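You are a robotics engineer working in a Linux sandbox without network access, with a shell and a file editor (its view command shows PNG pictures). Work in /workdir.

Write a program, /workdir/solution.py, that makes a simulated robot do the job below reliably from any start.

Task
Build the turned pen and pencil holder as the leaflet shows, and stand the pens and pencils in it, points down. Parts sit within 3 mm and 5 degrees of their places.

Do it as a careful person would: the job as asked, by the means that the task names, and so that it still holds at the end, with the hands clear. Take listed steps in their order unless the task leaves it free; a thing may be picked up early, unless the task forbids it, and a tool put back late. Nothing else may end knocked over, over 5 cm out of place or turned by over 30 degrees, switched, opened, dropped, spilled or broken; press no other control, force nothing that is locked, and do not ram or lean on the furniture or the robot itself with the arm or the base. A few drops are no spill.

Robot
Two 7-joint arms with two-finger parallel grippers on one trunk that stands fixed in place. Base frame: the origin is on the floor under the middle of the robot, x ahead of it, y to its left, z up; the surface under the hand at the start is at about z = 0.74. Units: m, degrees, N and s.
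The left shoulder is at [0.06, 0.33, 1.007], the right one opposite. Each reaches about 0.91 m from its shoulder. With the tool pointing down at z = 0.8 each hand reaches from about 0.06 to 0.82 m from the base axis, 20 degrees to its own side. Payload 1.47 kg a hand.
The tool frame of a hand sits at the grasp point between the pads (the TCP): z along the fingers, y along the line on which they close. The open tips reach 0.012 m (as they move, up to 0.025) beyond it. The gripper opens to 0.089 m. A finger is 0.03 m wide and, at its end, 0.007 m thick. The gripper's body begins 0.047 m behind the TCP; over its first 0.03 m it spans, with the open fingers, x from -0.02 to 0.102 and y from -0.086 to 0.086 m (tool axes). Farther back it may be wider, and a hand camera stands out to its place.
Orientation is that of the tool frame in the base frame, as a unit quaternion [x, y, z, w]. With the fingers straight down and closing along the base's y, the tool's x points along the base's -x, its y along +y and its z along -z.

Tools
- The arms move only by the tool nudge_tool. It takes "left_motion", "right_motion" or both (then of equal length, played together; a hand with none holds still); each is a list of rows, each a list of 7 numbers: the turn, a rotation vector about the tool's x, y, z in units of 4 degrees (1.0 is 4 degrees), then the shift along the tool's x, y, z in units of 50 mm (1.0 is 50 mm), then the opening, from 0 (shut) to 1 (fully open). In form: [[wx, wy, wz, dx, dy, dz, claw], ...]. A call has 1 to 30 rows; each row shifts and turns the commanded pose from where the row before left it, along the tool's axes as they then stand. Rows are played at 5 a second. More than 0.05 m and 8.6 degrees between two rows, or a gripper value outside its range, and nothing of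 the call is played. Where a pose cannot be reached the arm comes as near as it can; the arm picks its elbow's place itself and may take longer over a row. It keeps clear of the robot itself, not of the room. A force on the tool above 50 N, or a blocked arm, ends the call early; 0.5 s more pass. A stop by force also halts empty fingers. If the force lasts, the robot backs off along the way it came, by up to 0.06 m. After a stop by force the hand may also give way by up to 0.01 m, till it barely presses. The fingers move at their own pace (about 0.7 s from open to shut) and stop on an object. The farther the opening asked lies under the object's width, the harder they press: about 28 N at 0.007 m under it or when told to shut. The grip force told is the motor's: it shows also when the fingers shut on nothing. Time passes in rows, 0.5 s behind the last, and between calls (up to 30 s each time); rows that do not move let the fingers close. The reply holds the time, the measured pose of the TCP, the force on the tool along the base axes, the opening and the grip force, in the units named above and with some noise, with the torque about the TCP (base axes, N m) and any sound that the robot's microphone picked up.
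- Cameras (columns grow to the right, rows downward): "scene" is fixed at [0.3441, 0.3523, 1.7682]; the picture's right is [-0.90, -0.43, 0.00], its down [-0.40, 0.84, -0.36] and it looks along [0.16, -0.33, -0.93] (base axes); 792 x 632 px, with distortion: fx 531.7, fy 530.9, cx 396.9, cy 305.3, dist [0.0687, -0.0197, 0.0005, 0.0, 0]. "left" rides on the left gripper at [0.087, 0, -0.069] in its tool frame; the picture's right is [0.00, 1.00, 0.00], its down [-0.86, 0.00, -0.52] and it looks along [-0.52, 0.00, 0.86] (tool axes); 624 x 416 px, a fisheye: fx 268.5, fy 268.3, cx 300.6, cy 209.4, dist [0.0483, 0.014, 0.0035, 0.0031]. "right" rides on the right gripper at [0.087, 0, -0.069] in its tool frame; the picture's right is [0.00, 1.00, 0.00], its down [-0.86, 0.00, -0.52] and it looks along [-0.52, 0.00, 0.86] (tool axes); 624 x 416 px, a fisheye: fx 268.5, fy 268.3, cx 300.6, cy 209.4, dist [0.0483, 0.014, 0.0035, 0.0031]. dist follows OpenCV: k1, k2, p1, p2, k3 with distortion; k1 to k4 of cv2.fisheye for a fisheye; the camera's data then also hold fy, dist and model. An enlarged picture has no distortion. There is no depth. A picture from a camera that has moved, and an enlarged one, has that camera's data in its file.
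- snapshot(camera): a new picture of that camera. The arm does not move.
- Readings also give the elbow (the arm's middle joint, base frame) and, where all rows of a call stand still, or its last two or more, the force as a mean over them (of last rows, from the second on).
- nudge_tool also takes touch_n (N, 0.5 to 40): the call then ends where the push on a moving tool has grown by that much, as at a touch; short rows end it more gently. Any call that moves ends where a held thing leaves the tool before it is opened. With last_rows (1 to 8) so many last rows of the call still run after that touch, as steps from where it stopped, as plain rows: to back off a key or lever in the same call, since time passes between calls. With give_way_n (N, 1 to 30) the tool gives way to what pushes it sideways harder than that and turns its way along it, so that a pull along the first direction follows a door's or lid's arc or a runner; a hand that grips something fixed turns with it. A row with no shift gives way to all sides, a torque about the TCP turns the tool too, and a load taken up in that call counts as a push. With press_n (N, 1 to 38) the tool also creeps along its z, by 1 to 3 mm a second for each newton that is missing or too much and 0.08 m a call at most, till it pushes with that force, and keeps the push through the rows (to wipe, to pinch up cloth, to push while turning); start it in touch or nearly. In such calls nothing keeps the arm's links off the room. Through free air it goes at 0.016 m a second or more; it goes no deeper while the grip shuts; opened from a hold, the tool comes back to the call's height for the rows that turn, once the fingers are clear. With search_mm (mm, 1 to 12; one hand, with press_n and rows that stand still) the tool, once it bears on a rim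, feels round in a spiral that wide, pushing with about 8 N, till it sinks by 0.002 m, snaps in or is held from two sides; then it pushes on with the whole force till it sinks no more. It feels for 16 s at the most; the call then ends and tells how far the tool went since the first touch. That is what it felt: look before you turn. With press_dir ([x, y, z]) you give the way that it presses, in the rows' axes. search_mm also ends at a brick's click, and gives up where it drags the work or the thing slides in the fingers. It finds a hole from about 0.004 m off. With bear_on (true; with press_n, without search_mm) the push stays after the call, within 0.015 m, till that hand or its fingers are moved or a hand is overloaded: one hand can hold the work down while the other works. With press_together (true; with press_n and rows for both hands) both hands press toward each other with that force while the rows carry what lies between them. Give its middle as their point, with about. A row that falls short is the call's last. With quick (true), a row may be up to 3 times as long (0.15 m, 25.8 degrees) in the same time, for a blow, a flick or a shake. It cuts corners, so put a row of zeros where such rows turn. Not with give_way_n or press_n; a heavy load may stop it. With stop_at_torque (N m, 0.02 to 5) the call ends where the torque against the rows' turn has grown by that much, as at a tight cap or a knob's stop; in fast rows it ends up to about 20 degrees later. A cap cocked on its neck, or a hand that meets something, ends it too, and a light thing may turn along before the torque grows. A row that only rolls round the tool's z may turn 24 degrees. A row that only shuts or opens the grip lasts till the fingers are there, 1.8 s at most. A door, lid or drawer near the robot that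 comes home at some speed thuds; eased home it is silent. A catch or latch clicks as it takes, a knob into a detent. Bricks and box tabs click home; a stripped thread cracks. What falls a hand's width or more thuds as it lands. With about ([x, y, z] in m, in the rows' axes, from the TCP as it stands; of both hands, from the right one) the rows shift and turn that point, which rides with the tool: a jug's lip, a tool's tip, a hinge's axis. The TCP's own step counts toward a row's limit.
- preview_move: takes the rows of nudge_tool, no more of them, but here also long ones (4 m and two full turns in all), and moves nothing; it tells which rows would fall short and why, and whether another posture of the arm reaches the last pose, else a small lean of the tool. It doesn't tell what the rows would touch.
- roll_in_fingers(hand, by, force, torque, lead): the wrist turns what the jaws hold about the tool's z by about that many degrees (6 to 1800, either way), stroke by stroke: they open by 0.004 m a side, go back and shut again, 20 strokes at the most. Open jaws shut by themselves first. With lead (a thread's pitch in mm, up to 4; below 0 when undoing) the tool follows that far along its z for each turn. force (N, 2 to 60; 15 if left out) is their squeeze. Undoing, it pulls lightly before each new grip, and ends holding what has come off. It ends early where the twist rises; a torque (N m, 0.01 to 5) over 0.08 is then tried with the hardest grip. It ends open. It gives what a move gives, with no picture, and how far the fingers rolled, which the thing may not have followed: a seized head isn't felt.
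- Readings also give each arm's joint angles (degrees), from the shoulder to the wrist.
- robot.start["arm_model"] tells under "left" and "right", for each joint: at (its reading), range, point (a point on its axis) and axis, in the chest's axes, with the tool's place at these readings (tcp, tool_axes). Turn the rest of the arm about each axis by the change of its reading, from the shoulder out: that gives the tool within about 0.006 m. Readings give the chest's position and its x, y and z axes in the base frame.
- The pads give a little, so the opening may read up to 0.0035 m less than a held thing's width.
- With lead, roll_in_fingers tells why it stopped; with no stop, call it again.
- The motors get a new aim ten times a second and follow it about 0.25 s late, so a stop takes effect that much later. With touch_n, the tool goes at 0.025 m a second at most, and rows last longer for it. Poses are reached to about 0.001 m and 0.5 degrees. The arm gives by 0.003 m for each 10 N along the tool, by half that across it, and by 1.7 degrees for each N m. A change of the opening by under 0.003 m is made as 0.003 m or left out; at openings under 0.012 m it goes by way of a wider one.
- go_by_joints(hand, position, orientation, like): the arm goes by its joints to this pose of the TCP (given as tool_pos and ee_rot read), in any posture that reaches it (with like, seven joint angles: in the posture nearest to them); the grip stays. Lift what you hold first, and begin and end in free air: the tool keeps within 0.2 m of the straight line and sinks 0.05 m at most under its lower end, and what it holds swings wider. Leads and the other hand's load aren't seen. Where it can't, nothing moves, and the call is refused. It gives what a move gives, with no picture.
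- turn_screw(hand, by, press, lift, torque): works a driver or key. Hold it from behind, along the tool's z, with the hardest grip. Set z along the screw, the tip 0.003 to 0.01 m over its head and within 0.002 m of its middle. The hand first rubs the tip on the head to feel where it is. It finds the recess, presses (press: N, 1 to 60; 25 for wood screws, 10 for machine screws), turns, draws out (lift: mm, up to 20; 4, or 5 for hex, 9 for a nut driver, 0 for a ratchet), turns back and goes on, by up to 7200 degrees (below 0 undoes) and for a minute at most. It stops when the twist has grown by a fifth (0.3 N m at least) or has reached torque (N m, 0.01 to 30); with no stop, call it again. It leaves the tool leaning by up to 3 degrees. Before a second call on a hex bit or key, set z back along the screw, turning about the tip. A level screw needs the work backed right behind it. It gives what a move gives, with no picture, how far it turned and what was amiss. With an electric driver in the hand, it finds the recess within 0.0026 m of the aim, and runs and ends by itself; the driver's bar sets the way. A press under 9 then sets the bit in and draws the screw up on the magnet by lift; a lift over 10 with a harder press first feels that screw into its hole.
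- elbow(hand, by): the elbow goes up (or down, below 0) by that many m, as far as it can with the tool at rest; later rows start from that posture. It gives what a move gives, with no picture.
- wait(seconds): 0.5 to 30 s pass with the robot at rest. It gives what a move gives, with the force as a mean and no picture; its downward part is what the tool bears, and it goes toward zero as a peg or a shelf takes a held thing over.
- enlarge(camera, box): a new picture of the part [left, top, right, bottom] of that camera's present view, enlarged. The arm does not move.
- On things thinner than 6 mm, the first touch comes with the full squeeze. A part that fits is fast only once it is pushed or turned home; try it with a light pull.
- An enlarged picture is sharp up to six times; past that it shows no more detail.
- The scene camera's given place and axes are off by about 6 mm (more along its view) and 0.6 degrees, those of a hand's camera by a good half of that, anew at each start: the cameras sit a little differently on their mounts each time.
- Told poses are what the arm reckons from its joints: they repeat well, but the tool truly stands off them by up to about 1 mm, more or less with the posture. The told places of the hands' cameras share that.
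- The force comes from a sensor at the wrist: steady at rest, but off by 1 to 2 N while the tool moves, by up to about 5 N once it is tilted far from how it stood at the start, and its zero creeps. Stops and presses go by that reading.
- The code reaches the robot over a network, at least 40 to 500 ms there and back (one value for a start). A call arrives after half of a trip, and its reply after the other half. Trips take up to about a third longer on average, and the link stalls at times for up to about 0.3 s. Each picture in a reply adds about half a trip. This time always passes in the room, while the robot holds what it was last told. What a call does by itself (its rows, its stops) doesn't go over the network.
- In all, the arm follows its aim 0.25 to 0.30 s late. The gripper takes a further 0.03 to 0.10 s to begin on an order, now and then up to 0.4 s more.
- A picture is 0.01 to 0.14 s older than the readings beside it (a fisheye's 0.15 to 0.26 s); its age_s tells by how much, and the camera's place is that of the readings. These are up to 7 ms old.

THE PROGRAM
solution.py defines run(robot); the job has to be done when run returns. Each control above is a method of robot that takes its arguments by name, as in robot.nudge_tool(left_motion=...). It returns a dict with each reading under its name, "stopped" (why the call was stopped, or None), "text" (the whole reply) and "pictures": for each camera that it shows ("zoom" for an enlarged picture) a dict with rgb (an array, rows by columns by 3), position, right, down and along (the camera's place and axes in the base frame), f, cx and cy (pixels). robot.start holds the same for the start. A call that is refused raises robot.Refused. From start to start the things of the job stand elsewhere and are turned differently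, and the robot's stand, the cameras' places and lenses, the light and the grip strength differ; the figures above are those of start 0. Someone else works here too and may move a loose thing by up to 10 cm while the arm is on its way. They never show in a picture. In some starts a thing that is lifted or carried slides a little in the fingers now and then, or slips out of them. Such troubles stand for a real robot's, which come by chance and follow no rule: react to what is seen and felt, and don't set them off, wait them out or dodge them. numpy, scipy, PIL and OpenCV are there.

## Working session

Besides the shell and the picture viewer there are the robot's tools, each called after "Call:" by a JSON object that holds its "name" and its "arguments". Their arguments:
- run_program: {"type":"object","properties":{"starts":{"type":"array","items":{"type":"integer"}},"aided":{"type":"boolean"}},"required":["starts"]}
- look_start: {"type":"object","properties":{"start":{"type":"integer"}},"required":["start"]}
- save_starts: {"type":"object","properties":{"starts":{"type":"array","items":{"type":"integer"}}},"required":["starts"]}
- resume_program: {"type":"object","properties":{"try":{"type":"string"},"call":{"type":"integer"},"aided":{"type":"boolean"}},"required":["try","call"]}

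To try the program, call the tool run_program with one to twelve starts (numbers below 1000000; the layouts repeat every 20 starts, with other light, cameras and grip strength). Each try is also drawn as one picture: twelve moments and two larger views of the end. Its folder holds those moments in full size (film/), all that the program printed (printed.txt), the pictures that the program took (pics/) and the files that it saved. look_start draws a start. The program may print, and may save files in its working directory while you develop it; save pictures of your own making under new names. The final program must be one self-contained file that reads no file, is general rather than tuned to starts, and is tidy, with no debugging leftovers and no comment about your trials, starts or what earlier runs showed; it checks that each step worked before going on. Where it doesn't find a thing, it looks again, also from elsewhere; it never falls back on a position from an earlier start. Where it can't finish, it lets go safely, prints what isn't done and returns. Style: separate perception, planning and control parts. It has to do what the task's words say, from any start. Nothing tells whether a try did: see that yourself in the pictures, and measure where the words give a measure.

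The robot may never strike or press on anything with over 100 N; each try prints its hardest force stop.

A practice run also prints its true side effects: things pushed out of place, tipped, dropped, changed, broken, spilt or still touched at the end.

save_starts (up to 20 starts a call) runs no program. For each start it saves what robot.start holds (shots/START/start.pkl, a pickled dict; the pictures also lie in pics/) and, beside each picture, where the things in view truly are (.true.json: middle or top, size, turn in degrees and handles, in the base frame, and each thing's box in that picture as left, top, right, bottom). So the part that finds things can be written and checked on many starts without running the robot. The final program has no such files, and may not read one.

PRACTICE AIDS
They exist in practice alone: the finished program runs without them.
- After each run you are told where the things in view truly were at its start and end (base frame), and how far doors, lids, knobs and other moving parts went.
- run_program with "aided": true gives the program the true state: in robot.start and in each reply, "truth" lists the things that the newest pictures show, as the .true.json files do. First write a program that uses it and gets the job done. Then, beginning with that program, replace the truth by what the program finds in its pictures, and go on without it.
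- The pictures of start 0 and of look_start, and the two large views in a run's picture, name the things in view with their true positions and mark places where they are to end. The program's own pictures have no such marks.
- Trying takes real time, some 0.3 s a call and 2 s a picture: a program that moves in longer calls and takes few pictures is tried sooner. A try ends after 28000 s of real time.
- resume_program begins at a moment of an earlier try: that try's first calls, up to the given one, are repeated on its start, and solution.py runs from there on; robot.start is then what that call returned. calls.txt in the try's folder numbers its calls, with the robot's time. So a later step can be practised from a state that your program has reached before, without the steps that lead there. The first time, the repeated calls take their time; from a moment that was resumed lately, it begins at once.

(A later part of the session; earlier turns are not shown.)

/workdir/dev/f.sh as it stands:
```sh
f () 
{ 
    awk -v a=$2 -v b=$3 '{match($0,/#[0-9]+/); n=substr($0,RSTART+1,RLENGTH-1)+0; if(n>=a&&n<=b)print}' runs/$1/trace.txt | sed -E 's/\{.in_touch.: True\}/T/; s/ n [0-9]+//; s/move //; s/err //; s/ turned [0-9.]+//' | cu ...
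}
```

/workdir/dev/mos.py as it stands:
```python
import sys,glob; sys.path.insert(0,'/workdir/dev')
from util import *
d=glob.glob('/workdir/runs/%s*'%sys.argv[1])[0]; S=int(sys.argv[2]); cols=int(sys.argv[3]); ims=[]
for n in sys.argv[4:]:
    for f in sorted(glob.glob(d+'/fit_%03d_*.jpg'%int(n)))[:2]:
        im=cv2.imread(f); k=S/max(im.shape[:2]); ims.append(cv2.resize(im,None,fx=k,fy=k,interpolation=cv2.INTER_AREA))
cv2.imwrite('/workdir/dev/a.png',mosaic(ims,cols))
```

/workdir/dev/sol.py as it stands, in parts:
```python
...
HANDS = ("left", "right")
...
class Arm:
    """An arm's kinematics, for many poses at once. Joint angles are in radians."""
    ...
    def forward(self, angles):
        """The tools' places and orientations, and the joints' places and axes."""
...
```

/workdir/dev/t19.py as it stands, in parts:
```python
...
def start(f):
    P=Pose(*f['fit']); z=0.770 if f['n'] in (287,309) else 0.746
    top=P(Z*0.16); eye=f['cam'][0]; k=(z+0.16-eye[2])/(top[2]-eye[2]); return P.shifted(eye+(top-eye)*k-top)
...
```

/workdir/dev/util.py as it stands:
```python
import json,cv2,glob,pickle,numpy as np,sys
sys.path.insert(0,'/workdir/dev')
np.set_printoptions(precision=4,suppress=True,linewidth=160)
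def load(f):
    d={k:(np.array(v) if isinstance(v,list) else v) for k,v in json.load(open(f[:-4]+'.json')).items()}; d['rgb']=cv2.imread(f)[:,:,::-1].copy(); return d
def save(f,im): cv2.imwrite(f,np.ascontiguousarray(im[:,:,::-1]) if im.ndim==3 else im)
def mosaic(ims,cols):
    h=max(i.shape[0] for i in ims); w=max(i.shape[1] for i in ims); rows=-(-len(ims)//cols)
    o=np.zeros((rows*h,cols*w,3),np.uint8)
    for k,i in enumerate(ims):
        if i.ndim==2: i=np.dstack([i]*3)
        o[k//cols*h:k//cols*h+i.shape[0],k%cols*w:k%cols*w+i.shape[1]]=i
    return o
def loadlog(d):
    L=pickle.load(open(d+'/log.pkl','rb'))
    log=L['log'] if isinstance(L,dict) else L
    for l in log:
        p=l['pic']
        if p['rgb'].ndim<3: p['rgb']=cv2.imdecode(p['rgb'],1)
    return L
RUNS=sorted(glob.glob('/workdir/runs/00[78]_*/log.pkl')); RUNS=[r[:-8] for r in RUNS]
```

Call:
{"name": "run_program", "arguments": {"starts": [69,70,71,72,73,75,76,77,78,79], "aided": true}}

```text
start 69: the program ran to its end; ended at 671 s after 504 calls; force stops 0; side effects: none; picture: runs/026_start69/film.png
truly, at the start (base frame, m): desk base middle [0.49, 0.045, 0.75], turned 169.0 degrees; cup foot middle [0.634, 0.238, 0.76], turned 151.0 degrees; walnut band middle [0.628, 0.399, 0.748], turned -13.0 degrees; tall maple ring middle [0.752, 0.35, 0.757], turned -101.0 degrees; red band middle [0.658, 0.123, 0.748], turned -7.0 degrees; grooved cup rim middle [0.508, 0.265, 0.751], turned -23.0 degrees; drilled top middle [0.725, -0.045, 0.76], turned -98.0 degrees; paper clip dish middle [0.487, -0.154, 0.752], turned 24.0 degrees; turned pen middle [0.58, -0.158, 0.819], turned 89.0 degrees; green pencil middle [0.618, -0.158, 0.826], turned 89.0 degrees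; turned pen middle [0.659, -0.159, 0.819], turned 89.0 degrees; green pencil middle [0.699, -0.158, 0.826], turned 89.0 degrees; turned pen middle [0.739, -0.161, 0.819], turned 89.0 degrees; green pencil middle [0.778, -0.162, 0.826], turned 89.0 degrees; padauk segment middle [0.55, -0.82, 0.751], turned -1.0 degrees; maple segment middle [0.614, -0.82, 0.751], turned 0.0 degrees
truly, at the end (base frame, m): desk base middle [0.49, 0.045, 0.75], turned 169.0 degrees; cup foot middle [0.528, 0.038, 0.773], turned 131.0 degrees; walnut band middle [0.528, 0.038, 0.797], turned -54.0 degrees; tall maple ring middle [0.528, 0.038, 0.817], turned -131.0 degrees; red band middle [0.529, 0.038, 0.838], turned -18.0 degrees; grooved cup rim middle [0.528, 0.038, 0.852], turned -24.0 degrees; drilled top middle [0.528, 0.038, 0.869], turned -71.0 degrees; paper clip dish middle [0.44, 0.055, 0.767], turned -7.0 degrees; turned pen middle [0.507, 0.042, 0.842], turned 111.0 degrees; green pencil middle [0.521, 0.058, 0.85], turned 103.0 degrees; turned pen middle [0.542, 0.054, 0.842], turned 113.0 degrees; green pencil middle [0.549, 0.035, 0.85], turned 114.0 degrees; turned pen middle [0.535, 0.018, 0.842], turned 107.0 degrees; green pencil middle [0.514, 0.023, 0.85], turned 117.0 degrees; steel collar middle [0.565, -0.455, 0.745], turned 90.0 degrees; star knob middle [0.565, -0.365, 0.752], turned 90.0 degrees
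The holder is built and the pens and pencils stand in it.

start 70: the program ran to its end; ended at 711 s after 583 calls; force stops 0; side effects: none; picture: runs/026_start70/film.png
truly, at the start (base frame, m): desk base middle [0.561, -0.06, 0.75], turned -89.0 degrees; cup foot middle [0.397, -0.016, 0.76], turned -73.0 degrees; walnut band middle [0.696, 0.35, 0.748], turned -90.0 degrees; tall maple ring middle [0.666, 0.165, 0.757], turned 32.0 degrees; red band middle [0.536, 0.186, 0.748], turned 76.0 degrees; grooved cup rim middle [0.719, -0.095, 0.751], turned -162.0 degrees; drilled top middle [0.686, -0.24, 0.76], turned -149.0 degrees; paper clip dish middle [0.679, 0.017, 0.752], turned 149.0 degrees; turned pen middle [0.522, -0.342, 0.819], turned 87.0 degrees; green pencil middle [0.56, -0.342, 0.826], turned 87.0 degrees; turned pen middle [0.6, -0.344, 0.819], turned 87.0 degrees; green pencil middle [0.641, -0.344, 0.826], turned 87.0 degrees; turned pen middle [0.68, -0.348, 0.819], turned 87.0 degrees; green pencil middle [0.72, -0.349, 0.826], turned 87.0 degrees; drying block middle [0.622, -0.345, 0.765], turned -93.0 degrees
truly, at the end (base frame, m): desk base middle [0.561, -0.06, 0.75], turned -89.0 degrees; cup foot middle [0.561, -0.021, 0.773], turned -84.0 degrees; walnut band middle [0.561, -0.022, 0.797], turned -129.0 degrees; tall maple ring middle [0.561, -0.022, 0.817], turned 13.0 degrees; red band middle [0.561, -0.022, 0.838], turned 57.0 degrees; grooved cup rim middle [0.561, -0.022, 0.852], turned -151.0 degrees; drilled top middle [0.561, -0.022, 0.869], turned -89.0 degrees; paper clip dish middle [0.562, -0.111, 0.767], turned 140.0 degrees; turned pen middle [0.561, -0.043, 0.842], turned 108.0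 degrees; green pencil middle [0.543, -0.033, 0.85], turned 124.0 degrees; turned pen middle [0.578, -0.011, 0.842], turned 116.0 degrees; green pencil middle [0.56, 0.0, 0.85], turned 114.0 degrees; turned pen middle [0.542, -0.011, 0.842], turned 106.0 degrees; green pencil middle [0.579, -0.032, 0.85], turned 114.0 degrees; star knob middle [0.515, -0.515, 0.752], turned 90.0 degrees; steel collar middle [0.515, -0.605, 0.745], turned 90.0 degrees
The holder is built and the pens and pencils stand in it.

start 71: the program ran to its end; ended at 902 s after 627 calls; force stops 0; side effects: none; picture: runs/026_start71/film.png
truly, at the start (base frame, m): desk base middle [0.534, 0.088, 0.75], turned 176.0 degrees; cup foot middle [0.522, 0.251, 0.76], turned 89.0 degrees; walnut band middle [0.572, 0.483, 0.748], turned -162.0 degrees; tall maple ring middle [0.697, 0.283, 0.757], turned 66.0 degrees; red band middle [0.323, 0.307, 0.748], turned -152.0 degrees; grooved cup rim middle [0.73, 0.094, 0.751], turned 111.0 degrees; drilled top middle [0.316, -0.073, 0.76], turned 56.0 degrees; paper clip dish middle [0.732, -0.038, 0.752], turned 44.0 degrees; turned pen middle [0.549, -0.197, 0.819], turned 86.0 degrees; green pencil middle [0.587, -0.199, 0.826], turned 86.0 degrees; turned pen middle [0.627, -0.202, 0.819], turned 86.0 degrees; green pencil middle [0.668, -0.204, 0.826], turned 86.0 degrees; turned pen middle [0.707, -0.208, 0.819], turned 86.0 degrees; green pencil middle [0.747, -0.211, 0.826], turned 86.0 degrees; star knob middle [0.515, -0.365, 0.752], turned 90.0 degrees; drying block middle [0.649, -0.204, 0.765], turned -94.0 degrees
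truly, at the end (base frame, m): desk base middle [0.534, 0.088, 0.75], turned 176.0 degrees; cup foot middle [0.573, 0.085, 0.773], turned 75.0 degrees; walnut band middle [0.573, 0.085, 0.797], turned 135.0 degrees; tall maple ring middle [0.572, 0.085, 0.817], turned 41.0 degrees; red band middle [0.572, 0.085, 0.838], turned 174.0 degrees; grooved cup rim middle [0.572, 0.086, 0.852], turned 107.0 degrees; drilled top middle [0.572, 0.085, 0.869], turned 56.0 degrees; paper clip dish middle [0.483, 0.092, 0.767], turned 60.0 degrees; turned pen middle [0.551, 0.087, 0.842], turned 116.0 degrees; green pencil middle [0.563, 0.105, 0.85], turned 115.0 degrees; turned pen middle [0.585, 0.103, 0.842], turned 115.0 degrees; green pencil middle [0.593, 0.084, 0.85], turned 125.0 degrees; turned pen middle [0.581, 0.066, 0.842], turned 106.0 degrees; green pencil middle [0.56, 0.068, 0.85], turned 125.0 degrees; steel collar middle [0.515, -0.455, 0.745], turned 90.0 degrees; star knob middle [0.515, -0.365, 0.752], turned 90.0 degrees
Setback: the drilled top has slipped out of the fingers.
Setback: go_by_joints was refused: it found no way there; nothing moved.
The holder is built and the pens and pencils stand in it.

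start 72: the program ran to its end; ended at 845 s after 580 calls; force stops 0; side effects: none; picture: runs/026_start72/film.png
truly, at the start (base frame, m): desk base middle [0.489, 0.002, 0.75], turned -8.0 degrees; cup foot middle [0.409, 0.22, 0.76], turned -13.0 degrees; walnut band middle [0.628, 0.337, 0.748], turned 74.0 degrees; tall maple ring middle [0.524, 0.145, 0.757], turned 97.0 degrees; red band middle [0.479, 0.396, 0.748], turned -88.0 degrees; grooved cup rim middle [0.666, 0.173, 0.751], turned 1.0 degrees; drilled top middle [0.69, -0.093, 0.76], turned -173.0 degrees; paper clip dish middle [0.404, -0.158, 0.752], turned -128.0 degrees; turned pen middle [0.528, -0.266, 0.819], turned 94.0 degrees; green pencil middle [0.566, -0.262, 0.826], turned 94.0 degrees; turned pen middle [0.606, -0.259, 0.819], turned 94.0 degrees; green pencil middle [0.646, -0.254, 0.826], turned 94.0 degrees; turned pen middle [0.686, -0.253, 0.819], turned 94.0 degrees; green pencil middle [0.726, -0.249, 0.826], turned 94.0 degrees; star knob middle [0.515, -0.415, 0.752], turned 90.0 degrees; drying block middle [0.627, -0.257, 0.765], turned -86.0 degrees
truly, at the end (base frame, m): desk base middle [0.489, 0.002, 0.75], turned -8.0 degrees; cup foot middle [0.451, 0.008, 0.773], turned -31.0 degrees; walnut band middle [0.452, 0.008, 0.797], turned 33.0 degrees; tall maple ring middle [0.452, 0.008, 0.817], turned 98.0 degrees; red band middle [0.452, 0.008, 0.838], turned -137.0 degrees; grooved cup rim middle [0.451, 0.008, 0.852], turned -27.0 degrees; drilled top middle [0.452, 0.008, 0.869], turned -128.0 degrees; paper clip dish middle [0.541, -0.005, 0.767], turned -96.0 degrees; turned pen middle [0.438, -0.009, 0.842], turned 121.0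 degrees; green pencil middle [0.459, -0.012, 0.85], turned 97.0 degrees; turned pen middle [0.473, 0.004, 0.842], turned 101.0 degrees; green pencil middle [0.464, 0.025, 0.85], turned 96.0 degrees; turned pen middle [0.444, 0.027, 0.842], turned 103.0 degrees; green pencil middle [0.43, 0.01, 0.85], turned 97.0 degrees; star knob middle [0.515, -0.415, 0.752], turned 90.0 degrees; steel collar middle [0.515, -0.505, 0.745], turned 90.0 degrees
Setback: the walnut band isn't where it was expected.
The holder is built and the pens and pencils stand in it.

start 73: the program ran to its end; ended at 715 s after 578 calls; force stops 0; side effects: none; picture: runs/026_start73/film.png
truly, at the start (base frame, m): desk base middle [0.576, 0.07, 0.75], turned -51.0 degrees; cup foot middle [0.561, 0.249, 0.76], turned 148.0 degrees; walnut band middle [0.739, 0.418, 0.748], turned 77.0 degrees; tall maple ring middle [0.678, 0.267, 0.757], turned 86.0 degrees; red band middle [0.603, 0.489, 0.748], turned 104.0 degrees; grooved cup rim middle [0.768, 0.154, 0.751], turned -75.0 degrees; drilled top middle [0.678, -0.274, 0.76], turned 70.0 degrees; paper clip dish middle [0.797, -0.078, 0.752], turned 82.0 degrees; turned pen middle [0.49, -0.105, 0.819], turned 85.0 degrees; green pencil middle [0.529, -0.108, 0.826], turned 85.0 degrees; turned pen middle [0.569, -0.111, 0.819], turned 85.0 degrees; green pencil middle [0.609, -0.113, 0.826], turned 85.0 degrees; turned pen middle [0.649, -0.118, 0.819], turned 85.0 degrees; green pencil middle [0.688, -0.121, 0.826], turned 85.0 degrees; drying block middle [0.59, -0.113, 0.765], turned -95.0 degrees; star knob middle [0.565, -0.415, 0.752], turned 90.0 degrees
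truly, at the end (base frame, m): desk base middle [0.576, 0.07, 0.75], turned -51.0 degrees; cup foot middle [0.552, 0.099, 0.773], turned 117.0 degrees; walnut band middle [0.552, 0.1, 0.797], turned 46.0 degrees; tall maple ring middle [0.552, 0.1, 0.817], turned 79.0 degrees; red band middle [0.552, 0.1, 0.838], turned 50.0 degrees; grooved cup rim middle [0.551, 0.1, 0.852], turned -83.0 degrees; drilled top middle [0.551, 0.1, 0.869], turned 67.0 degrees; paper clip dish middle [0.608, 0.03, 0.767], turned 142.0 degrees; turned pen middle [0.53, 0.097, 0.842], turned 82.0 degrees; green pencil middle [0.543, 0.08, 0.85], turned 103.0 degrees; turned pen middle [0.564, 0.083, 0.842], turned 77.0 degrees; green pencil middle [0.538, 0.117, 0.85], turned 114.0 degrees; turned pen middle [0.559, 0.119, 0.842], turned 119.0 degrees; green pencil middle [0.572, 0.102, 0.85], turned 92.0 degrees; star knob middle [0.565, -0.415, 0.752], turned 90.0 degrees; steel collar middle [0.565, -0.505, 0.745], turned 90.0 degrees
Setback: the red band has slipped out of the fingers.
The holder is built and the pens and pencils stand in it.

start 75: the program ran to its end; ended at 847 s after 613 calls; force stops 0; side effects: none; picture: runs/026_start75/film.png
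truly, at the start (base frame, m): desk base middle [0.606, -0.019, 0.75], turned -87.0 degrees; cup foot middle [0.509, 0.151, 0.76], turned -81.0 degrees; walnut band middle [0.62, 0.426, 0.748], turned -33.0 degrees; tall maple ring middle [0.672, 0.195, 0.757], turned -10.0 degrees; red band middle [0.377, 0.273, 0.748], turned -75.0 degrees; grooved cup rim middle [0.43, -0.059, 0.751], turned 114.0 degrees; drilled top middle [0.731, -0.142, 0.76], turned 168.0 degrees; paper clip dish middle [0.737, -0.014, 0.752], turned -170.0 degrees; turned pen middle [0.526, -0.292, 0.819], turned 99.0 degrees; green pencil middle [0.564, -0.285, 0.826], turned 99.0 degrees; turned pen middle [0.604, -0.279, 0.819], turned 99.0 degrees; green pencil middle [0.644, -0.271, 0.826], turned 99.0 degrees; turned pen middle [0.683, -0.266, 0.819], turned 99.0 degrees; green pencil middle [0.722, -0.259, 0.826], turned 99.0 degrees; drying block middle [0.625, -0.275, 0.765], turned -81.0 degrees; star knob middle [0.515, -0.465, 0.752], turned 90.0 degrees
truly, at the end (base frame, m): desk base middle [0.606, -0.019, 0.75], turned -87.0 degrees; cup foot middle [0.604, 0.019, 0.773], turned -99.0 degrees; walnut band middle [0.604, 0.019, 0.797], turned -70.0 degrees; tall maple ring middle [0.604, 0.019, 0.817], turned -27.0 degrees; red band middle [0.604, 0.019, 0.838], turned -102.0 degrees; grooved cup rim middle [0.603, 0.018, 0.852], turned 116.0 degrees; drilled top middle [0.603, 0.018, 0.869], turned 152.0 degrees; paper clip dish middle [0.609, -0.071, 0.767], turned -157.0 degrees; turned pen middle [0.604, -0.002, 0.842], turned 87.0 degrees; green pencil middle [0.602, 0.039, 0.85], turned 118.0 degrees; turned pen middle [0.62, 0.029, 0.842], turned 119.0 degrees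; green pencil middle [0.621, 0.008, 0.85], turned 129.0 degrees; turned pen middle [0.585, 0.028, 0.842], turned 119.0 degrees; green pencil middle [0.585, 0.007, 0.85], turned 108.0 degrees; star knob middle [0.515, -0.465, 0.752], turned 90.0 degrees; steel collar middle [0.515, -0.555, 0.745], turned 90.0 degrees
Setback: the pen isn't where it was expected.
Setback: the pen doesn't sit well in the fingers.
The holder is built and the pens and pencils stand in it.

start 76: the program ran to its end; ended at 775 s after 602 calls; force stops 0; side effects: none; picture: runs/026_start76/film.png
truly, at the start (base frame, m): desk base middle [0.6, 0.114, 0.75], turned -10.0 degrees; cup foot middle [0.508, 0.286, 0.76], turned -130.0 degrees; walnut band middle [0.677, 0.452, 0.748], turned -170.0 degrees; tall maple ring middle [0.692, 0.287, 0.757], turned 165.0 degrees; red band middle [0.428, 0.414, 0.748], turned -90.0 degrees; grooved cup rim middle [0.776, 0.065, 0.751], turned 163.0 degrees; drilled top middle [0.758, -0.074, 0.76], turned -103.0 degrees; paper clip dish middle [0.762, -0.21, 0.752], turned 51.0 degrees; turned pen middle [0.455, -0.179, 0.819], turned 82.0 degrees; green pencil middle [0.494, -0.183, 0.826], turned 82.0 degrees; turned pen middle [0.534, -0.189, 0.819], turned 82.0 degrees; green pencil middle [0.574, -0.193, 0.826], turned 82.0 degrees; turned pen middle [0.613, -0.2, 0.819], turned 82.0 degrees; green pencil middle [0.652, -0.206, 0.826], turned 82.0 degrees; drying block middle [0.555, -0.192, 0.765], turned -98.0 degrees; star knob middle [0.565, -0.365, 0.752], turned 90.0 degrees
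truly, at the end (base frame, m): desk base middle [0.6, 0.114, 0.75], turned -10.0 degrees; cup foot middle [0.563, 0.12, 0.773], turned -141.0 degrees; walnut band middle [0.563, 0.12, 0.797], turned 160.0 degrees; tall maple ring middle [0.563, 0.12, 0.817], turned 145.0 degrees; red band middle [0.562, 0.121, 0.838], turned -120.0 degrees; grooved cup rim middle [0.562, 0.12, 0.852], turned 162.0 degrees; drilled top middle [0.563, 0.121, 0.869], turned -130.0 degrees; paper clip dish middle [0.651, 0.104, 0.767], turned 112.0 degrees; turned pen middle [0.556, 0.14, 0.842], turned 120.0 degrees; green pencil middle [0.576, 0.137, 0.85], turned 114.0 degrees; turned pen middle [0.549, 0.104, 0.842], turned 123.0 degrees; green pencil middle [0.542, 0.124, 0.85], turned -3.0 degrees; turned pen middle [0.584, 0.117, 0.842], turned 92.0 degrees; green pencil middle [0.57, 0.101, 0.85], turned 94.0 degrees; steel collar middle [0.565, -0.455, 0.745], turned 90.0 degrees; star knob middle [0.565, -0.365, 0.752], turned 90.0 degrees
Setback: the pencil has slipped out of the fingers.
The holder is built and the pens and pencils stand in it.

start 77: the program ran to its end; ended at 743 s after 584 calls; force stops 0; side effects: none; picture: runs/026_start77/film.png
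truly, at the start (base frame, m): desk base middle [0.421, -0.099, 0.75], turned 166.0 degrees; cup foot middle [0.454, 0.126, 0.76], turned -134.0 degrees; walnut band middle [0.554, 0.363, 0.748], turned 42.0 degrees; tall maple ring middle [0.684, 0.203, 0.757], turned 92.0 degrees; red band middle [0.428, 0.384, 0.748], turned -90.0 degrees; grooved cup rim middle [0.647, 0.039, 0.751], turned -171.0 degrees; drilled top middle [0.708, -0.133, 0.76], turned -85.0 degrees; paper clip dish middle [0.418, -0.243, 0.752], turned -118.0 degrees; turned pen middle [0.542, -0.231, 0.819], turned 88.0 degrees; green pencil middle [0.58, -0.231, 0.826], turned 88.0 degrees; turned pen middle [0.62, -0.233, 0.819], turned 88.0 degrees; green pencil middle [0.661, -0.233, 0.826], turned 88.0 degrees; turned pen middle [0.7, -0.236, 0.819], turned 88.0 degrees; green pencil middle [0.74, -0.237, 0.826], turned 88.0 degrees; drying block middle [0.642, -0.233, 0.765], turned -92.0 degrees; star knob middle [0.515, -0.465, 0.752], turned 90.0 degrees
truly, at the end (base frame, m): desk base middle [0.421, -0.099, 0.75], turned 166.0 degrees; cup foot middle [0.458, -0.108, 0.773], turned -159.0 degrees; walnut band middle [0.458, -0.109, 0.797], turned -3.0 degrees; tall maple ring middle [0.457, -0.109, 0.817], turned 35.0 degrees; red band middle [0.457, -0.108, 0.838], turned -144.0 degrees; grooved cup rim middle [0.458, -0.108, 0.852], turned 174.0 degrees; drilled top middle [0.457, -0.108, 0.869], turned -75.0 degrees; paper clip dish middle [0.37, -0.086, 0.767], turned -112.0 degrees; turned pen middle [0.472, -0.094, 0.842], turned 116.0 degrees; green pencil middle [0.477, -0.114, 0.85], turned 116.0 degrees; turned pen middle [0.463, -0.129, 0.842], turned 97.0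 degrees; green pencil middle [0.452, -0.088, 0.85], turned 105.0 degrees; turned pen middle [0.437, -0.103, 0.842], turned 116.0 degrees; green pencil middle [0.443, -0.123, 0.85], turned 105.0 degrees; star knob middle [0.515, -0.465, 0.752], turned 90.0 degrees; steel collar middle [0.515, -0.555, 0.745], turned 90.0 degrees
Setback: the tall maple ring has slipped out of the fingers.
The holder is built and the pens and pencils stand in it.

start 78: the program ran to its end; ended at 741 s after 573 calls; force stops 0; side effects: none; picture: runs/026_start78/film.png
truly, at the start (base frame, m): desk base middle [0.459, -0.062, 0.75], turned -68.0 degrees; cup foot middle [0.415, 0.138, 0.76], turned -62.0 degrees; walnut band middle [0.755, 0.314, 0.748], turned 82.0 degrees; tall maple ring middle [0.603, 0.164, 0.757], turned 120.0 degrees; red band middle [0.477, 0.309, 0.748], turned -87.0 degrees; grooved cup rim middle [0.615, 0.029, 0.751], turned 97.0 degrees; drilled top middle [0.817, -0.309, 0.76], turned 164.0 degrees; paper clip dish middle [0.424, -0.258, 0.752], turned 34.0 degrees; turned pen middle [0.517, -0.258, 0.819], turned 97.0 degrees; green pencil middle [0.556, -0.252, 0.826], turned 97.0 degrees; turned pen middle [0.596, -0.247, 0.819], turned 97.0 degrees; green pencil middle [0.635, -0.24, 0.826], turned 97.0 degrees; turned pen middle [0.675, -0.237, 0.819], turned 97.0 degrees; green pencil middle [0.714, -0.232, 0.826], turned 97.0 degrees; star knob middle [0.515, -0.465, 0.752], turned 90.0 degrees; drying block middle [0.616, -0.244, 0.765], turned -83.0 degrees
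truly, at the end (base frame, m): desk base middle [0.459, -0.062, 0.75], turned -68.0 degrees; cup foot middle [0.445, -0.027, 0.773], turned -90.0 degrees; walnut band middle [0.444, -0.027, 0.797], turned 42.0 degrees; tall maple ring middle [0.445, -0.027, 0.817], turned 102.0 degrees; red band middle [0.445, -0.027, 0.838], turned -125.0 degrees; grooved cup rim middle [0.444, -0.027, 0.852], turned 88.0 degrees; drilled top middle [0.444, -0.027, 0.869], turned 171.0 degrees; paper clip dish middle [0.477, -0.11, 0.767], turned 26.0 degrees; turned pen middle [0.423, -0.024, 0.842], turned 117.0 degrees; green pencil middle [0.436, -0.007, 0.85], turned 113.0 degrees; turned pen middle [0.457, -0.011, 0.842], turned 126.0 degrees; green pencil middle [0.465, -0.03, 0.85], turned 124.0 degrees; turned pen middle [0.452, -0.047, 0.842], turned 115.0 degrees; green pencil middle [0.43, -0.043, 0.85], turned 124.0 degrees; star knob middle [0.515, -0.465, 0.752], turned 90.0 degrees; steel collar middle [0.515, -0.555, 0.745], turned 90.0 degrees
Setback: the walnut band isn't where it was expected.
The holder is built and the pens and pencils stand in it.

start 79: the program ran to its end; ended at 736 s after 603 calls; force stops 0; side effects: none; picture: runs/026_start79/film.png
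truly, at the start (base frame, m): desk base middle [0.517, 0.139, 0.75], turned -37.0 degrees; cup foot middle [0.724, 0.098, 0.76], turned 76.0 degrees; walnut band middle [0.725, 0.356, 0.748], turned 88.0 degrees; tall maple ring middle [0.434, 0.384, 0.757], turned 107.0 degrees; red band middle [0.593, 0.309, 0.748], turned 3.0 degrees; grooved cup rim middle [0.727, 0.241, 0.751], turned -21.0 degrees; drilled top middle [0.741, -0.298, 0.76], turned 11.0 degrees; paper clip dish middle [0.399, -0.246, 0.752], turned -125.0 degrees; turned pen middle [0.466, -0.106, 0.819], turned 80.0 degrees; green pencil middle [0.504, -0.111, 0.826], turned 80.0 degrees; turned pen middle [0.544, -0.119, 0.819], turned 80.0 degrees; green pencil middle [0.583, -0.125, 0.826], turned 80.0 degrees; turned pen middle [0.622, -0.133, 0.819], turned 80.0 degrees; green pencil middle [0.661, -0.14, 0.826], turned 80.0 degrees; steel collar middle [0.565, -0.505, 0.745], turned 90.0 degrees; padauk segment middle [0.55, -0.87, 0.751], turned -1.0 degrees
truly, at the end (base frame, m): desk base middle [0.517, 0.139, 0.75], turned -37.0 degrees; cup foot middle [0.486, 0.161, 0.773], turned 99.0 degrees; walnut band middle [0.487, 0.161, 0.797], turned 67.0 degrees; tall maple ring middle [0.486, 0.161, 0.817], turned 84.0 degrees; red band middle [0.486, 0.161, 0.838], turned -13.0 degrees; grooved cup rim middle [0.486, 0.161, 0.852], turned -28.0 degrees; drilled top middle [0.486, 0.161, 0.869], turned 84.0 degrees; paper clip dish middle [0.558, 0.108, 0.767], turned -141.0 degrees; turned pen middle [0.502, 0.149, 0.842], turned 89.0 degrees; green pencil middle [0.504, 0.17, 0.85], turned 89.0 degrees; turned pen middle [0.488, 0.182, 0.842], turned 109.0 degrees; green pencil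 middle [0.468, 0.173, 0.85], turned 119.0 degrees; turned pen middle [0.466, 0.153, 0.842], turned 122.0 degrees; green pencil middle [0.484, 0.14, 0.85], turned 89.0 degrees; star knob middle [0.565, -0.415, 0.752], turned 90.0 degrees; steel collar middle [0.565, -0.505, 0.745], turned 90.0 degrees
Setback: the drilled top isn't where it was expected.
The holder is built and the pens and pencils stand in it.
```

```bash
cd /workdir; grep -h END runs/026_*/trace.txt; for d in runs/026_*; do echo $d; grep -E "SETBACK|REFUSED|STOPPED|TEXT|NOT OK" $d/trace.txt | cut -c1-200; done
```

```text
END cup  0.7/23 waln 0.7/47 tall 0.7/67 red  1.7/88 groo 0.7/102 dril 0.7/119 y0 pape 1.0/17 t92/0 g100/1 t92/0 g100/0 t92/0 g100/1
END cup  1.2/23 waln 0.7/47 tall 0.7/67 red  0.7/88 groo 0.7/102 dril 0.7/119 y0 pape 1.0/17 t92/0 g100/1 t92/0 g100/1 t92/0 g100/1
END cup  1.1/23 waln 1.1/47 tall 0.4/67 red  0.4/88 groo 0.7/102 dril 0.4/119 y0 pape 0.9/17 t92/0 g100/0 t92/0 g100/0 t92/0 g100/0
END cup  0.8/23 waln 1.0/47 tall 1.0/67 red  1.0/88 groo 0.8/102 dril 1.0/119 y0 pape 0.6/17 t92/1 g100/1 t92/1 g100/0 t92/1 g100/1
END cup  0.5/23 waln 0.5/47 tall 0.5/67 red  0.5/88 groo 1.2/102 dril 1.2/119 y-2 pape 0.8/17 t92/1 g100/1 t92/1 g100/0 t92/1 g100/1
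END cup  0.1/23 waln 0.1/47 tall 0.1/67 red  0.1/88 groo 1.4/102 dril 1.4/119 y-1 pape 0.3/17 t92/0 g100/1 t92/1 g100/1 t92/0 g100/1
END cup  0.7/23 waln 0.7/47 tall 0.7/67 red  0.7/88 groo 0.8/102 dril 0.6/119 y0 pape 1.0/17 t92/1 g100/1 t92/1 g100/0 t92/1 g100/1
END cup  0.2/23 waln 0.8/47 tall 1.2/67 red  0.9/88 groo 0.2/102 dril 0.9/119 y-1 pape 0.7/17 t92/0 g100/1 t92/0 g100/0 t92/0 g100/0
END cup  0.3/23 waln 0.8/47 tall 0.3/67 red  0.3/88 groo 0.8/102 dril 0.8/119 y-1 pape 1.5/17 t92/0 g100/1 t92/0 g100/1 t92/0 g100/1
END cup  1.1/23 waln 0.9/47 tall 1.1/67 red  1.1/88 groo 1.1/102 dril 1.1/119 y1 pape 0.6/17 t92/0 g100/1 t92/1 g100/0 t92/1 g100/1
runs/026_start69
runs/026_start70
runs/026_start71
  #235 STOPPED stopped (left hand): the held thing left the tool; the commanded pose is now the measured one
  #235 TEXT heard: thud
  #235 swing l 21 legs 12.7s top 0.935 to [0.398, -0.042, 0.879] err [-115.3, -176.01, -51.4] 14.4 NOT OK [-3, 2, 50, 144, -1, 5, 5] off 49.67
#235 SETBACK the drilled top has slipped out of the fingers
#286 SETBACK go_by_joints was refused: it found no way there; nothing moved
  #285 REFUSED go_by_joints was refused: it found no way there; nothing moved
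runs/026_start72
#85 SETBACK the walnut band isn't where it was expected
runs/026_start73
  #148 STOPPED stopped (left hand): the held thing left the tool; the commanded pose is now the measured one
  #148 swing l 7 legs 5.0s top 0.879 to [0.582, 0.296, 0.832] err [100.11, 170.19, -42.28] 21.68 NOT OK [3, 14, 1, 130, -4, 22, 8] off 22.89
#148 SETBACK the red band has slipped out of the fingers
runs/026_start75
#305 SETBACK the pen isn't where it was expected
#345 SETBACK the pen doesn't sit well in the fingers
runs/026_start76
  #468 STOPPED stopped (right hand): the held thing left the tool; the commanded pose is now the measured one
  #468 TEXT heard: thud
  #468 swing r 6 legs 4.9s top 1.102 to [0.571, -0.028, 1.051] err [40.73, -115.08, -50.19] 1.71 NOT OK [29, 5, 3, 106, -6, 46, 14] off 17.08
#468 SETBACK the pencil has slipped out of the fingers
runs/026_start77
  #129 STOPPED stopped (left hand): the held thing left the tool; the commanded pose is now the measured one
  #129 swing l 7 legs 2.5s top 0.863 to [0.685, 0.202, 0.834] err [280.11, 258.73, -23.86] 34.05 NOT OK [12, 30, 0, 107, -1, 24, 3] off 34.29
#129 SETBACK the tall maple ring has slipped out of the fingers
runs/026_start78
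#88 SETBACK the walnut band isn't where it was expected
runs/026_start79
#231 SETBACK the drilled top isn't where it was expected
```

```bash
cd /workdir; . dev/f.sh; f 026_start75 290 365 | cut -c1-220; echo; f 026_start71 215 300 | cut -c1-220
```

```text
  #290 r 2.9mm [0.12, -0.06, 0.31] 0.09 F [0.0, 0.3, 0.2]  T
  #291 r 3.3mm [0.29, -0.28, 0.11] 0.09 F [0.4, 0.2, 0.2]  T
  #292 r 2.2mm [0.41, -0.22, 0.26] 0.09 F [-0.1, -0.1, 0.8]  T
  #294 r 49.4mm [0.31, 0.28, 0.96] 0.09 F [-0.1, 0.2, 0.2]  
  #295 refine paper clip dish q 0.69 moved [0.28, -0.01, 0.3] lean 0.0 TRUTH d=[-0.1, -0.4, 0.5] tilt 0 
#295 SEATED paper clip dish [0.28, -0.01, 0.3] 0.0
#295 PLAN pen seat [0.525, -0.298, 0.829] lean 16 cost 2.9 right tilt 29 az -61 t=400
  #304 swing r 7 legs 10.5s top 0.965 to [0.525, -0.275, 0.954] [0.0, -0.04, 0.39] 0.3  [25, 2, -5, 120, -32, 64, 94] off 5.15
  #305 refine pen q 0.27 moved [7.98, 5.48, -1.08] lean 14.13 TRUTH d=[5.1, -2.4, 9.4] tilt 1 
#305 SETBACK the pen isn't where it was expected
  #305 l 0.2mm [0.0, -0.2, 0.0] 0.27 F [-0.2, 0.1, 0.0]  
  #306 r 49.6mm [0.1, -0.14, 0.19] 0.3 F [0.0, 0.1, 0.0]  
  #313 swing r 6 legs 9.4s top 1.100 to [0.421, -0.47, 1.1] [0.7, 0.2, 0.1] 0.26  [-22, -39, -4, 140, 12, 53, -31] off 0.59
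  #318 swing l 2 legs 5.3s top 1.100 to [0.5, 0.202, 1.1] [-0.3, 1.6, 0.1] 0.22  [15, -26, 2, 132, -4, 45, 10] off 0.46
  #321 swing r 2 legs 4.7s top 1.100 to [0.499, -0.201, 1.1] [-0.6, -1.2, 0.3] 0.15  [17, -26, 1, 132, -5, 45, 10] off 0.38
  #324 locate desk base q 0.52 moved [0.22, -2.33, 0.74] lean 0.0 TRUTH d=[-0.8, -0.8, 0.7] tilt 0 dyaw -0.2 
  #324 locate rack q 0.46 moved [2.0, -0.43, 0.0] lean 0.0 TRUTH d=[-0.5, -0.4, 0.0] tilt 0 
  #325 refine pencil q 0.61 moved [2.24, -2.99, -0.04] lean 0.87 TRUTH d=[-0.4, -0.9, -0.1] tilt 1 
  #326 refine pen q 0.55 moved [1.63, -2.08, 0.04] lean 0.74 TRUTH d=[-0.8, -0.9, -0.5] tilt 1 
  #327 refine pen q 0.37 moved [-0.5, 7.54, -1.66] lean 5.43 TRUTH d=[0.5, 5.2, -2.5] tilt 1 
  #328 refine pen q 0.45 moved [-1.36, 1.37, 0.87] lean 1.33 TRUTH d=[-0.2, 4.2, 0.3] tilt 1 
  #328 fallen pen 2 0.59 [0.525, -0.3, 0.831] lean 15.99 TRUTH d=[-0.9, -7.8, 11.9] tilt 1
  #329 recognise_fallen pen q 0.3 moved [0.35, -4.56, -15.89] lean 14.93 TRUTH d=[-1.0, -13.6, -3.7] tilt 1 
  #330 recognise_fallen pen q 0.44 moved [1.86, 2.52, -1.21] lean 15.69 TRUTH d=[-0.5, -5.5, 10.8] tilt 1 
#330 UNSEATED pen [-79.27, -314.07, -10.17] 15.69
#330 STOCK 4 views, missing [] 16s
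#330 PLAN pen seat [0.526, -0.298, 0.83] lean 16 cost 2.82 right tilt 12 az 53 t=437
  #333 swing l 2 legs 15.8s top 1.100 to [0.42, 0.47, 1.1] [0.1, 0.0, -0.2] 0.02  [-18, -40, -7, 140, 10, 53, -29] off 0.88
  #338 swing r 3 legs 5.2s top 1.043 to [0.525, -0.277, 0.956] [-0.23, 0.33, 0.28] 0.23  [9, -8, -2, 131, -2, 45, -45] off 2.08
  #339 refine pen q 0.41 moved [-3.18, 13.34, -10.43] lean 8.5 TRUTH d=[0.1, -1.9, 2.2] tilt 1 
  #340 r 18.4mm [-0.3, -0.17, 0.11] 0.31 F [0.2, 0.1, 0.6]  
  #341 r 40.1mm [0.63, -0.25, -0.32] 0.26 F [-0.1, 0.0, 0.5]  {'touch_n': 6}
  #342 refine pen q 0.54 moved [2.53, 8.82, -6.21] lean 1.61 TRUTH d=[-0.0, -1.6, -3.2] tilt 1 
  #344 r 61.8mm [-0.07, -0.05, 0.08] 0.26 F [0.3, 0.0, -0.1]  
  #345 fit_load pen q 0.29 moved [-0.44, -2.39, 0.47] lean 2.36 TRUTH d=[-0.0, -0.8, -1.7] tilt 1 
#345 SETBACK the pen doesn't sit well in the fingers
  #346 l 0.5mm [0.2, -0.1, -0.4] 0.12 F [0.2, -0.3, 0.0]  
  #353 swing r 6 legs 7.9s top 0.966 to [0.535, -0.29, 0.96] [0.3, 0.04, -0.27] 0.26  [5, -6, -1, 129, 1, 46, -7] off 0.86
  #354 r 55.4mm [-0.6, 0.14, 0.32] 0.26 F [0.1, 0.2, 0.1]  {'touch_n': 4}
  #355 r 2.5mm [-0.96, 0.32, 0.02] 0.26 F [0.1, 0.4, -0.2]  T
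  #356 r 2.5mm [-0.22, 0.06, 0.12] 0.26 F [0.1, 0.2, 0.1]  T
  #357 r 2.1mm [-0.81, 0.26, 0.12] 0.32 F [0.2, 0.0, 0.2]  T
  #358 r 2.4mm [-0.15, 0.04, 2.02] 0.32 F [0.0, 0.6, 2.4]  T
  #359 r 4.5mm [0.05, 0.24, 4.42] 0.24 F [-0.3, 0.1, 7.0]  T
  #360 r 6.9mm [1.39, 0.42, 6.92] 0.33 F [-0.2, 0.3, 11.0]  T
  #361 r 0.0mm [-1.2, 0.2, 0.1] 0.0 F [0.0, 0.1, 1.0]  T
  #363 r 50.0mm [-1.1, -0.1, 0.9] 0.16 F [0.1, 0.0, 0.4]  
  #364 r 49.5mm [-0.76, 0.14, 0.64] 0.1 F [0.0, 0.1, 0.3]  

  #219 swing l 9 legs 14.3s top 0.929 to [0.314, -0.073, 0.842] [0.24, -0.33, 0.17] 0.19  [-38, -44, 96, 134, 63, 43, -23] off 1.8
  #220 refine drilled top q 0.71 moved [0.7, 0.54, -0.15] lean 0.0 TRUTH d=[-0.4, -0.3, -0.6] tilt 0 dyaw 0.3 
  #221 l 10.4mm [0.35, -0.16, 0.42] 0.24 F [0.4, 0.3, 0.4]  
  #222 l 40.4mm [-0.75, 0.24, -0.48] 0.24 F [0.2, 0.1, 0.3]  {'touch_n': 6}
  #223 refine drilled top q 0.7 moved [-0.03, -0.32, -0.26] lean 0.0 TRUTH d=[-0.4, -0.7, -0.8] tilt 0 dyaw 0.3 
  #225 l 20.4mm [-0.45, 0.54, -0.18] 0.36 F [0.2, 0.2, -0.1]  
  #226 fit_load drilled top q 0.65 moved [-0.09, 0.1, 0.05] lean 0.17 TRUTH d=[-0.1, -0.5, -0.6] tilt 0 dyaw 0.3 
  #235 STOPPED stopped (left hand): the held thing left the tool; the commanded pose is now the measured one
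  #235 TEXT heard: thud
  #235 swing l 21 legs 12.7s top 0.935 to [0.398, -0.042, 0.879] [-115.3, -176.01, -51.4] 14.4 NOT OK [-3, 2, 50, 144, -1, 5, 5] off 49.67
#235 SETBACK the drilled top has slipped out of the fingers
  #236 l 50.0mm [0.4, -0.3, 0.4] 0.11 F [0.2, -0.2, 0.1]  
  #237 r 1.0mm [-0.2, -0.2, -1.0] 0.13 F [-0.1, 0.2, -0.4]  
  #242 swing l 4 legs 8.1s top 1.100 to [0.42, 0.47, 1.1] [0.4, -0.2, -0.3] 0.25  [-19, -39, -7, 140, 10, 53, -30] off 0.38
  #247 swing l 2 legs 5.7s top 1.100 to [0.499, 0.201, 1.1] [-0.6, 0.6, -0.3] 0.2  [15, -26, 2, 132, -4, 45, 10] off 0.56
  #250 swing r 2 legs 4.3s top 1.100 to [0.5, -0.2, 1.1] [0.1, 0.3, -0.2] 0.24  [17, -26, 1, 131, -5, 45, 10] off 0.48
  #253 locate desk base q 0.57 moved [-0.48, 0.2, 0.6] lean 0.0 TRUTH d=[0.5, -0.3, 0.6] tilt 0 dyaw -0.3 
  #253 locate rack q 0.52 moved [1.56, 0.28, 0.0] lean 0.0 TRUTH d=[0.1, 1.8, 0.0] tilt 0 
  #254 refine pen q 0.51 moved [1.25, -1.56, -0.41] lean 0.88 TRUTH d=[0.7, 0.3, -0.9] tilt 1 
  #255 refine pencil q 0.61 moved [0.45, -1.02, -0.22] lean 0.65 TRUTH d=[0.0, 0.5, -0.2] tilt 1 
  #256 refine pen q 0.65 moved [0.47, 5.39, -0.68] lean 1.44 TRUTH d=[-0.7, 0.6, -1.2] tilt 1 
  #257 recognise drilled top q 0.51 moved [-0.51, -0.74, 0.26] lean 0.0 TRUTH d=[-0.0, -1.2, -0.2] tilt 0 dyaw 0.2 
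  #258 recognise paper clip dish q 0.53 moved [-0.09, 0.44, 0.19] lean 0.0 TRUTH d=[0.4, 0.9, 0.7] tilt 0 
#258 STOCK 4 views, missing [] 14s
#258 PLAN drilled top seat [0.412, -0.058, 0.76] lean 0 cost 0.44 left tilt 25 az -28 t=357
  #261 swing r 2 legs 14.6s top 1.100 to [0.42, -0.469, 1.1] [-0.4, 0.6, -0.1] 0.23  [-22, -39, -4, 140, 12, 53, -31] off 0.3
  #271 swing l 8 legs 11.7s top 1.046 to [0.41, -0.057, 0.844] [0.09, -0.32, 0.38] 0.17  [-50, -57, 98, 129, 80, 41, -27] off 1.75
  #272 refine drilled top q 0.66 moved [-0.34, 0.51, -0.43] lean 0.0 TRUTH d=[-0.3, -0.7, -0.7] tilt 0 dyaw 0.3 
  #273 l 10.8mm [0.23, -0.32, 0.1] 0.13 F [0.1, 0.1, -0.2]  
  #274 l 40.1mm [-0.27, -0.32, 0.3] 0.1 F [0.0, 0.0, 0.1]  {'touch_n': 6}
  #275 refine drilled top q 0.67 moved [0.26, 0.0, -0.08] lean 0.0 TRUTH d=[-0.1, -0.7, -0.7] tilt 0 dyaw 0.2 
  #277 l 19.6mm [-0.07, 0.48, 0.1] 0.13 F [0.0, -0.3, -0.6]  
  #278 fit_load drilled top q 0.64 moved [-0.09, 0.05, 0.09] lean 0.04 TRUTH d=[-0.1, -0.4, 0.0] tilt 0 dyaw 0.4 
#286 SETBACK go_by_joints was refused: it found no way there; nothing moved
  #285 REFUSED go_by_joints was refused: it found no way there; nothing moved
  #285 r 0.1mm [-0.1, 0.0, 0.0] 0.23 F [-0.2, 0.0, -0.2]  
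  #291 swing l 5 legs 7.5s top 0.857 to [0.409, -0.056, 0.843] [-0.26, 0.01, 0.39] 0.22  [-50, -57, 98, 130, 80, 41, -27] off 1.44
  #292 l 44.4mm [-0.26, 0.11, 0.39] 0.22 F [0.0, 0.2, -0.4]  {'touch_n': 4}
  #293 l 2.4mm [-0.02, 0.07, -0.21] 0.22 F [-0.2, -0.2, -0.4]  T
  #294 l 1.8mm [-0.23, 0.28, -0.11] 0.22 F [0.0, 0.0, -0.2]  T
  #295 l 2.0mm [-0.33, 0.3, 0.39] 0.22 F [0.3, -0.3, -0.3]  T
  #296 l 2.5mm [-0.33, 0.37, 1.99] 0.13 F [-0.9, 0.5, 4.1]  T
  #297 l 4.5mm [-0.16, 0.34, 4.49] 0.24 F [-2.6, 1.1, 7.7]  T
  #298 l 0.0mm [0.0, 0.0, 0.0] 0.18 F [-0.2, -0.2, 0.3]  T
  #300 l 50.0mm [-0.2, -0.1, -0.5] 0.18 F [0.1, -0.3, 0.0]  
```

```bash
cd /workdir; python3 - <<'E'
import pickle,sys,numpy as np
sys.path.insert(0,'dev')
from sol import *
s=pickle.load(open('shots/0/start.pkl','rb'))
for h in HANDS:
    m=s['arm_model'][h]; print(h, m['at'], m['range'], np.round(m['axis'],2).tolist())
    a=Arm(s,h)
    for q0 in (-40,0,40):
        q=np.radians([[q0,0,0,120,0,40,0]]); print(q0, np.round(a.forward(q)[0],3))
E
python3 dev/mos.py 026_start75 420 3 326 327 328 329 330 345; ls runs/026_start75 | head -30
```

```text
left [27.14, -5.88, 2.14, 115.76, 0.23, 70.1, -150.8] [[-175.0, 175.0], [-116.0, 118.0], [-175.0, 175.0], [-3.0, 181.0], [-175.0, 175.0], [-95.0, 178.0], [-175.0, 175.0]] [[0.0, 0.0, -1.0], [0.46, 0.89, 0.0], [0.09, -0.05, -0.99], [0.49, 0.87, 0.0], [-0.82, 0.46, 0.34], [0.49, 0.87, 0.0], [-0.0, 0.0, 1.0]]
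-40 [[0.476 0.68  0.99 ]]
0 [[0.603 0.33  0.99 ]]
40 [[ 0.476 -0.019  0.99 ]]
right [76.43, -39.11, -42.6, 121.05, -25.26, 89.83, -139.09] [[-175.0, 175.0], [-116.0, 118.0], [-175.0, 175.0], [-3.0, 181.0], [-175.0, 175.0], [-95.0, 178.0], [-175.0, 175.0]] [[0.0, 0.0, 1.0], [-0.97, 0.23, 0.0], [-0.15, -0.61, 0.78], [-0.59, 0.68, 0.43], [0.75, 0.66, -0.0], [-0.66, 0.75, 0.0], [0.0, 0.0, -1.0]]
-40 [[ 0.477 -0.679  0.99 ]]
0 [[ 0.604 -0.33   0.99 ]]
40 [[0.477 0.02  0.99 ]]
calls.txt
film
film.png
fit_027_pencil.jpg
fit_028_pen.jpg
fit_029_pen.jpg
fit_030_pen.jpg
fit_031_desk_base.jpg
fit_032_cup_foot.jpg
fit_033_walnut_band.jpg
fit_034_drilled_top.jpg
fit_034_walnut_band.jpg
fit_035_grooved_cup_rim.jpg
fit_035_tall_maple_ring.jpg
fit_036_red_band.jpg
fit_037_grooved_cup_rim.jpg
fit_038_paper_clip_dish.jpg
fit_039_pen.jpg
fit_040_pen.jpg
fit_049_cup_foot.jpg
fit_052_cup_foot.jpg
fit_055_cup_foot.jpg
fit_061_cup_foot.jpg
fit_062_desk_base.jpg
fit_064_cup_foot.jpg
fit_071_cup_foot.jpg
fit_084_walnut_band.jpg
fit_087_walnut_band.jpg
fit_090_walnut_band.jpg
fit_099_walnut_band.jpg
```

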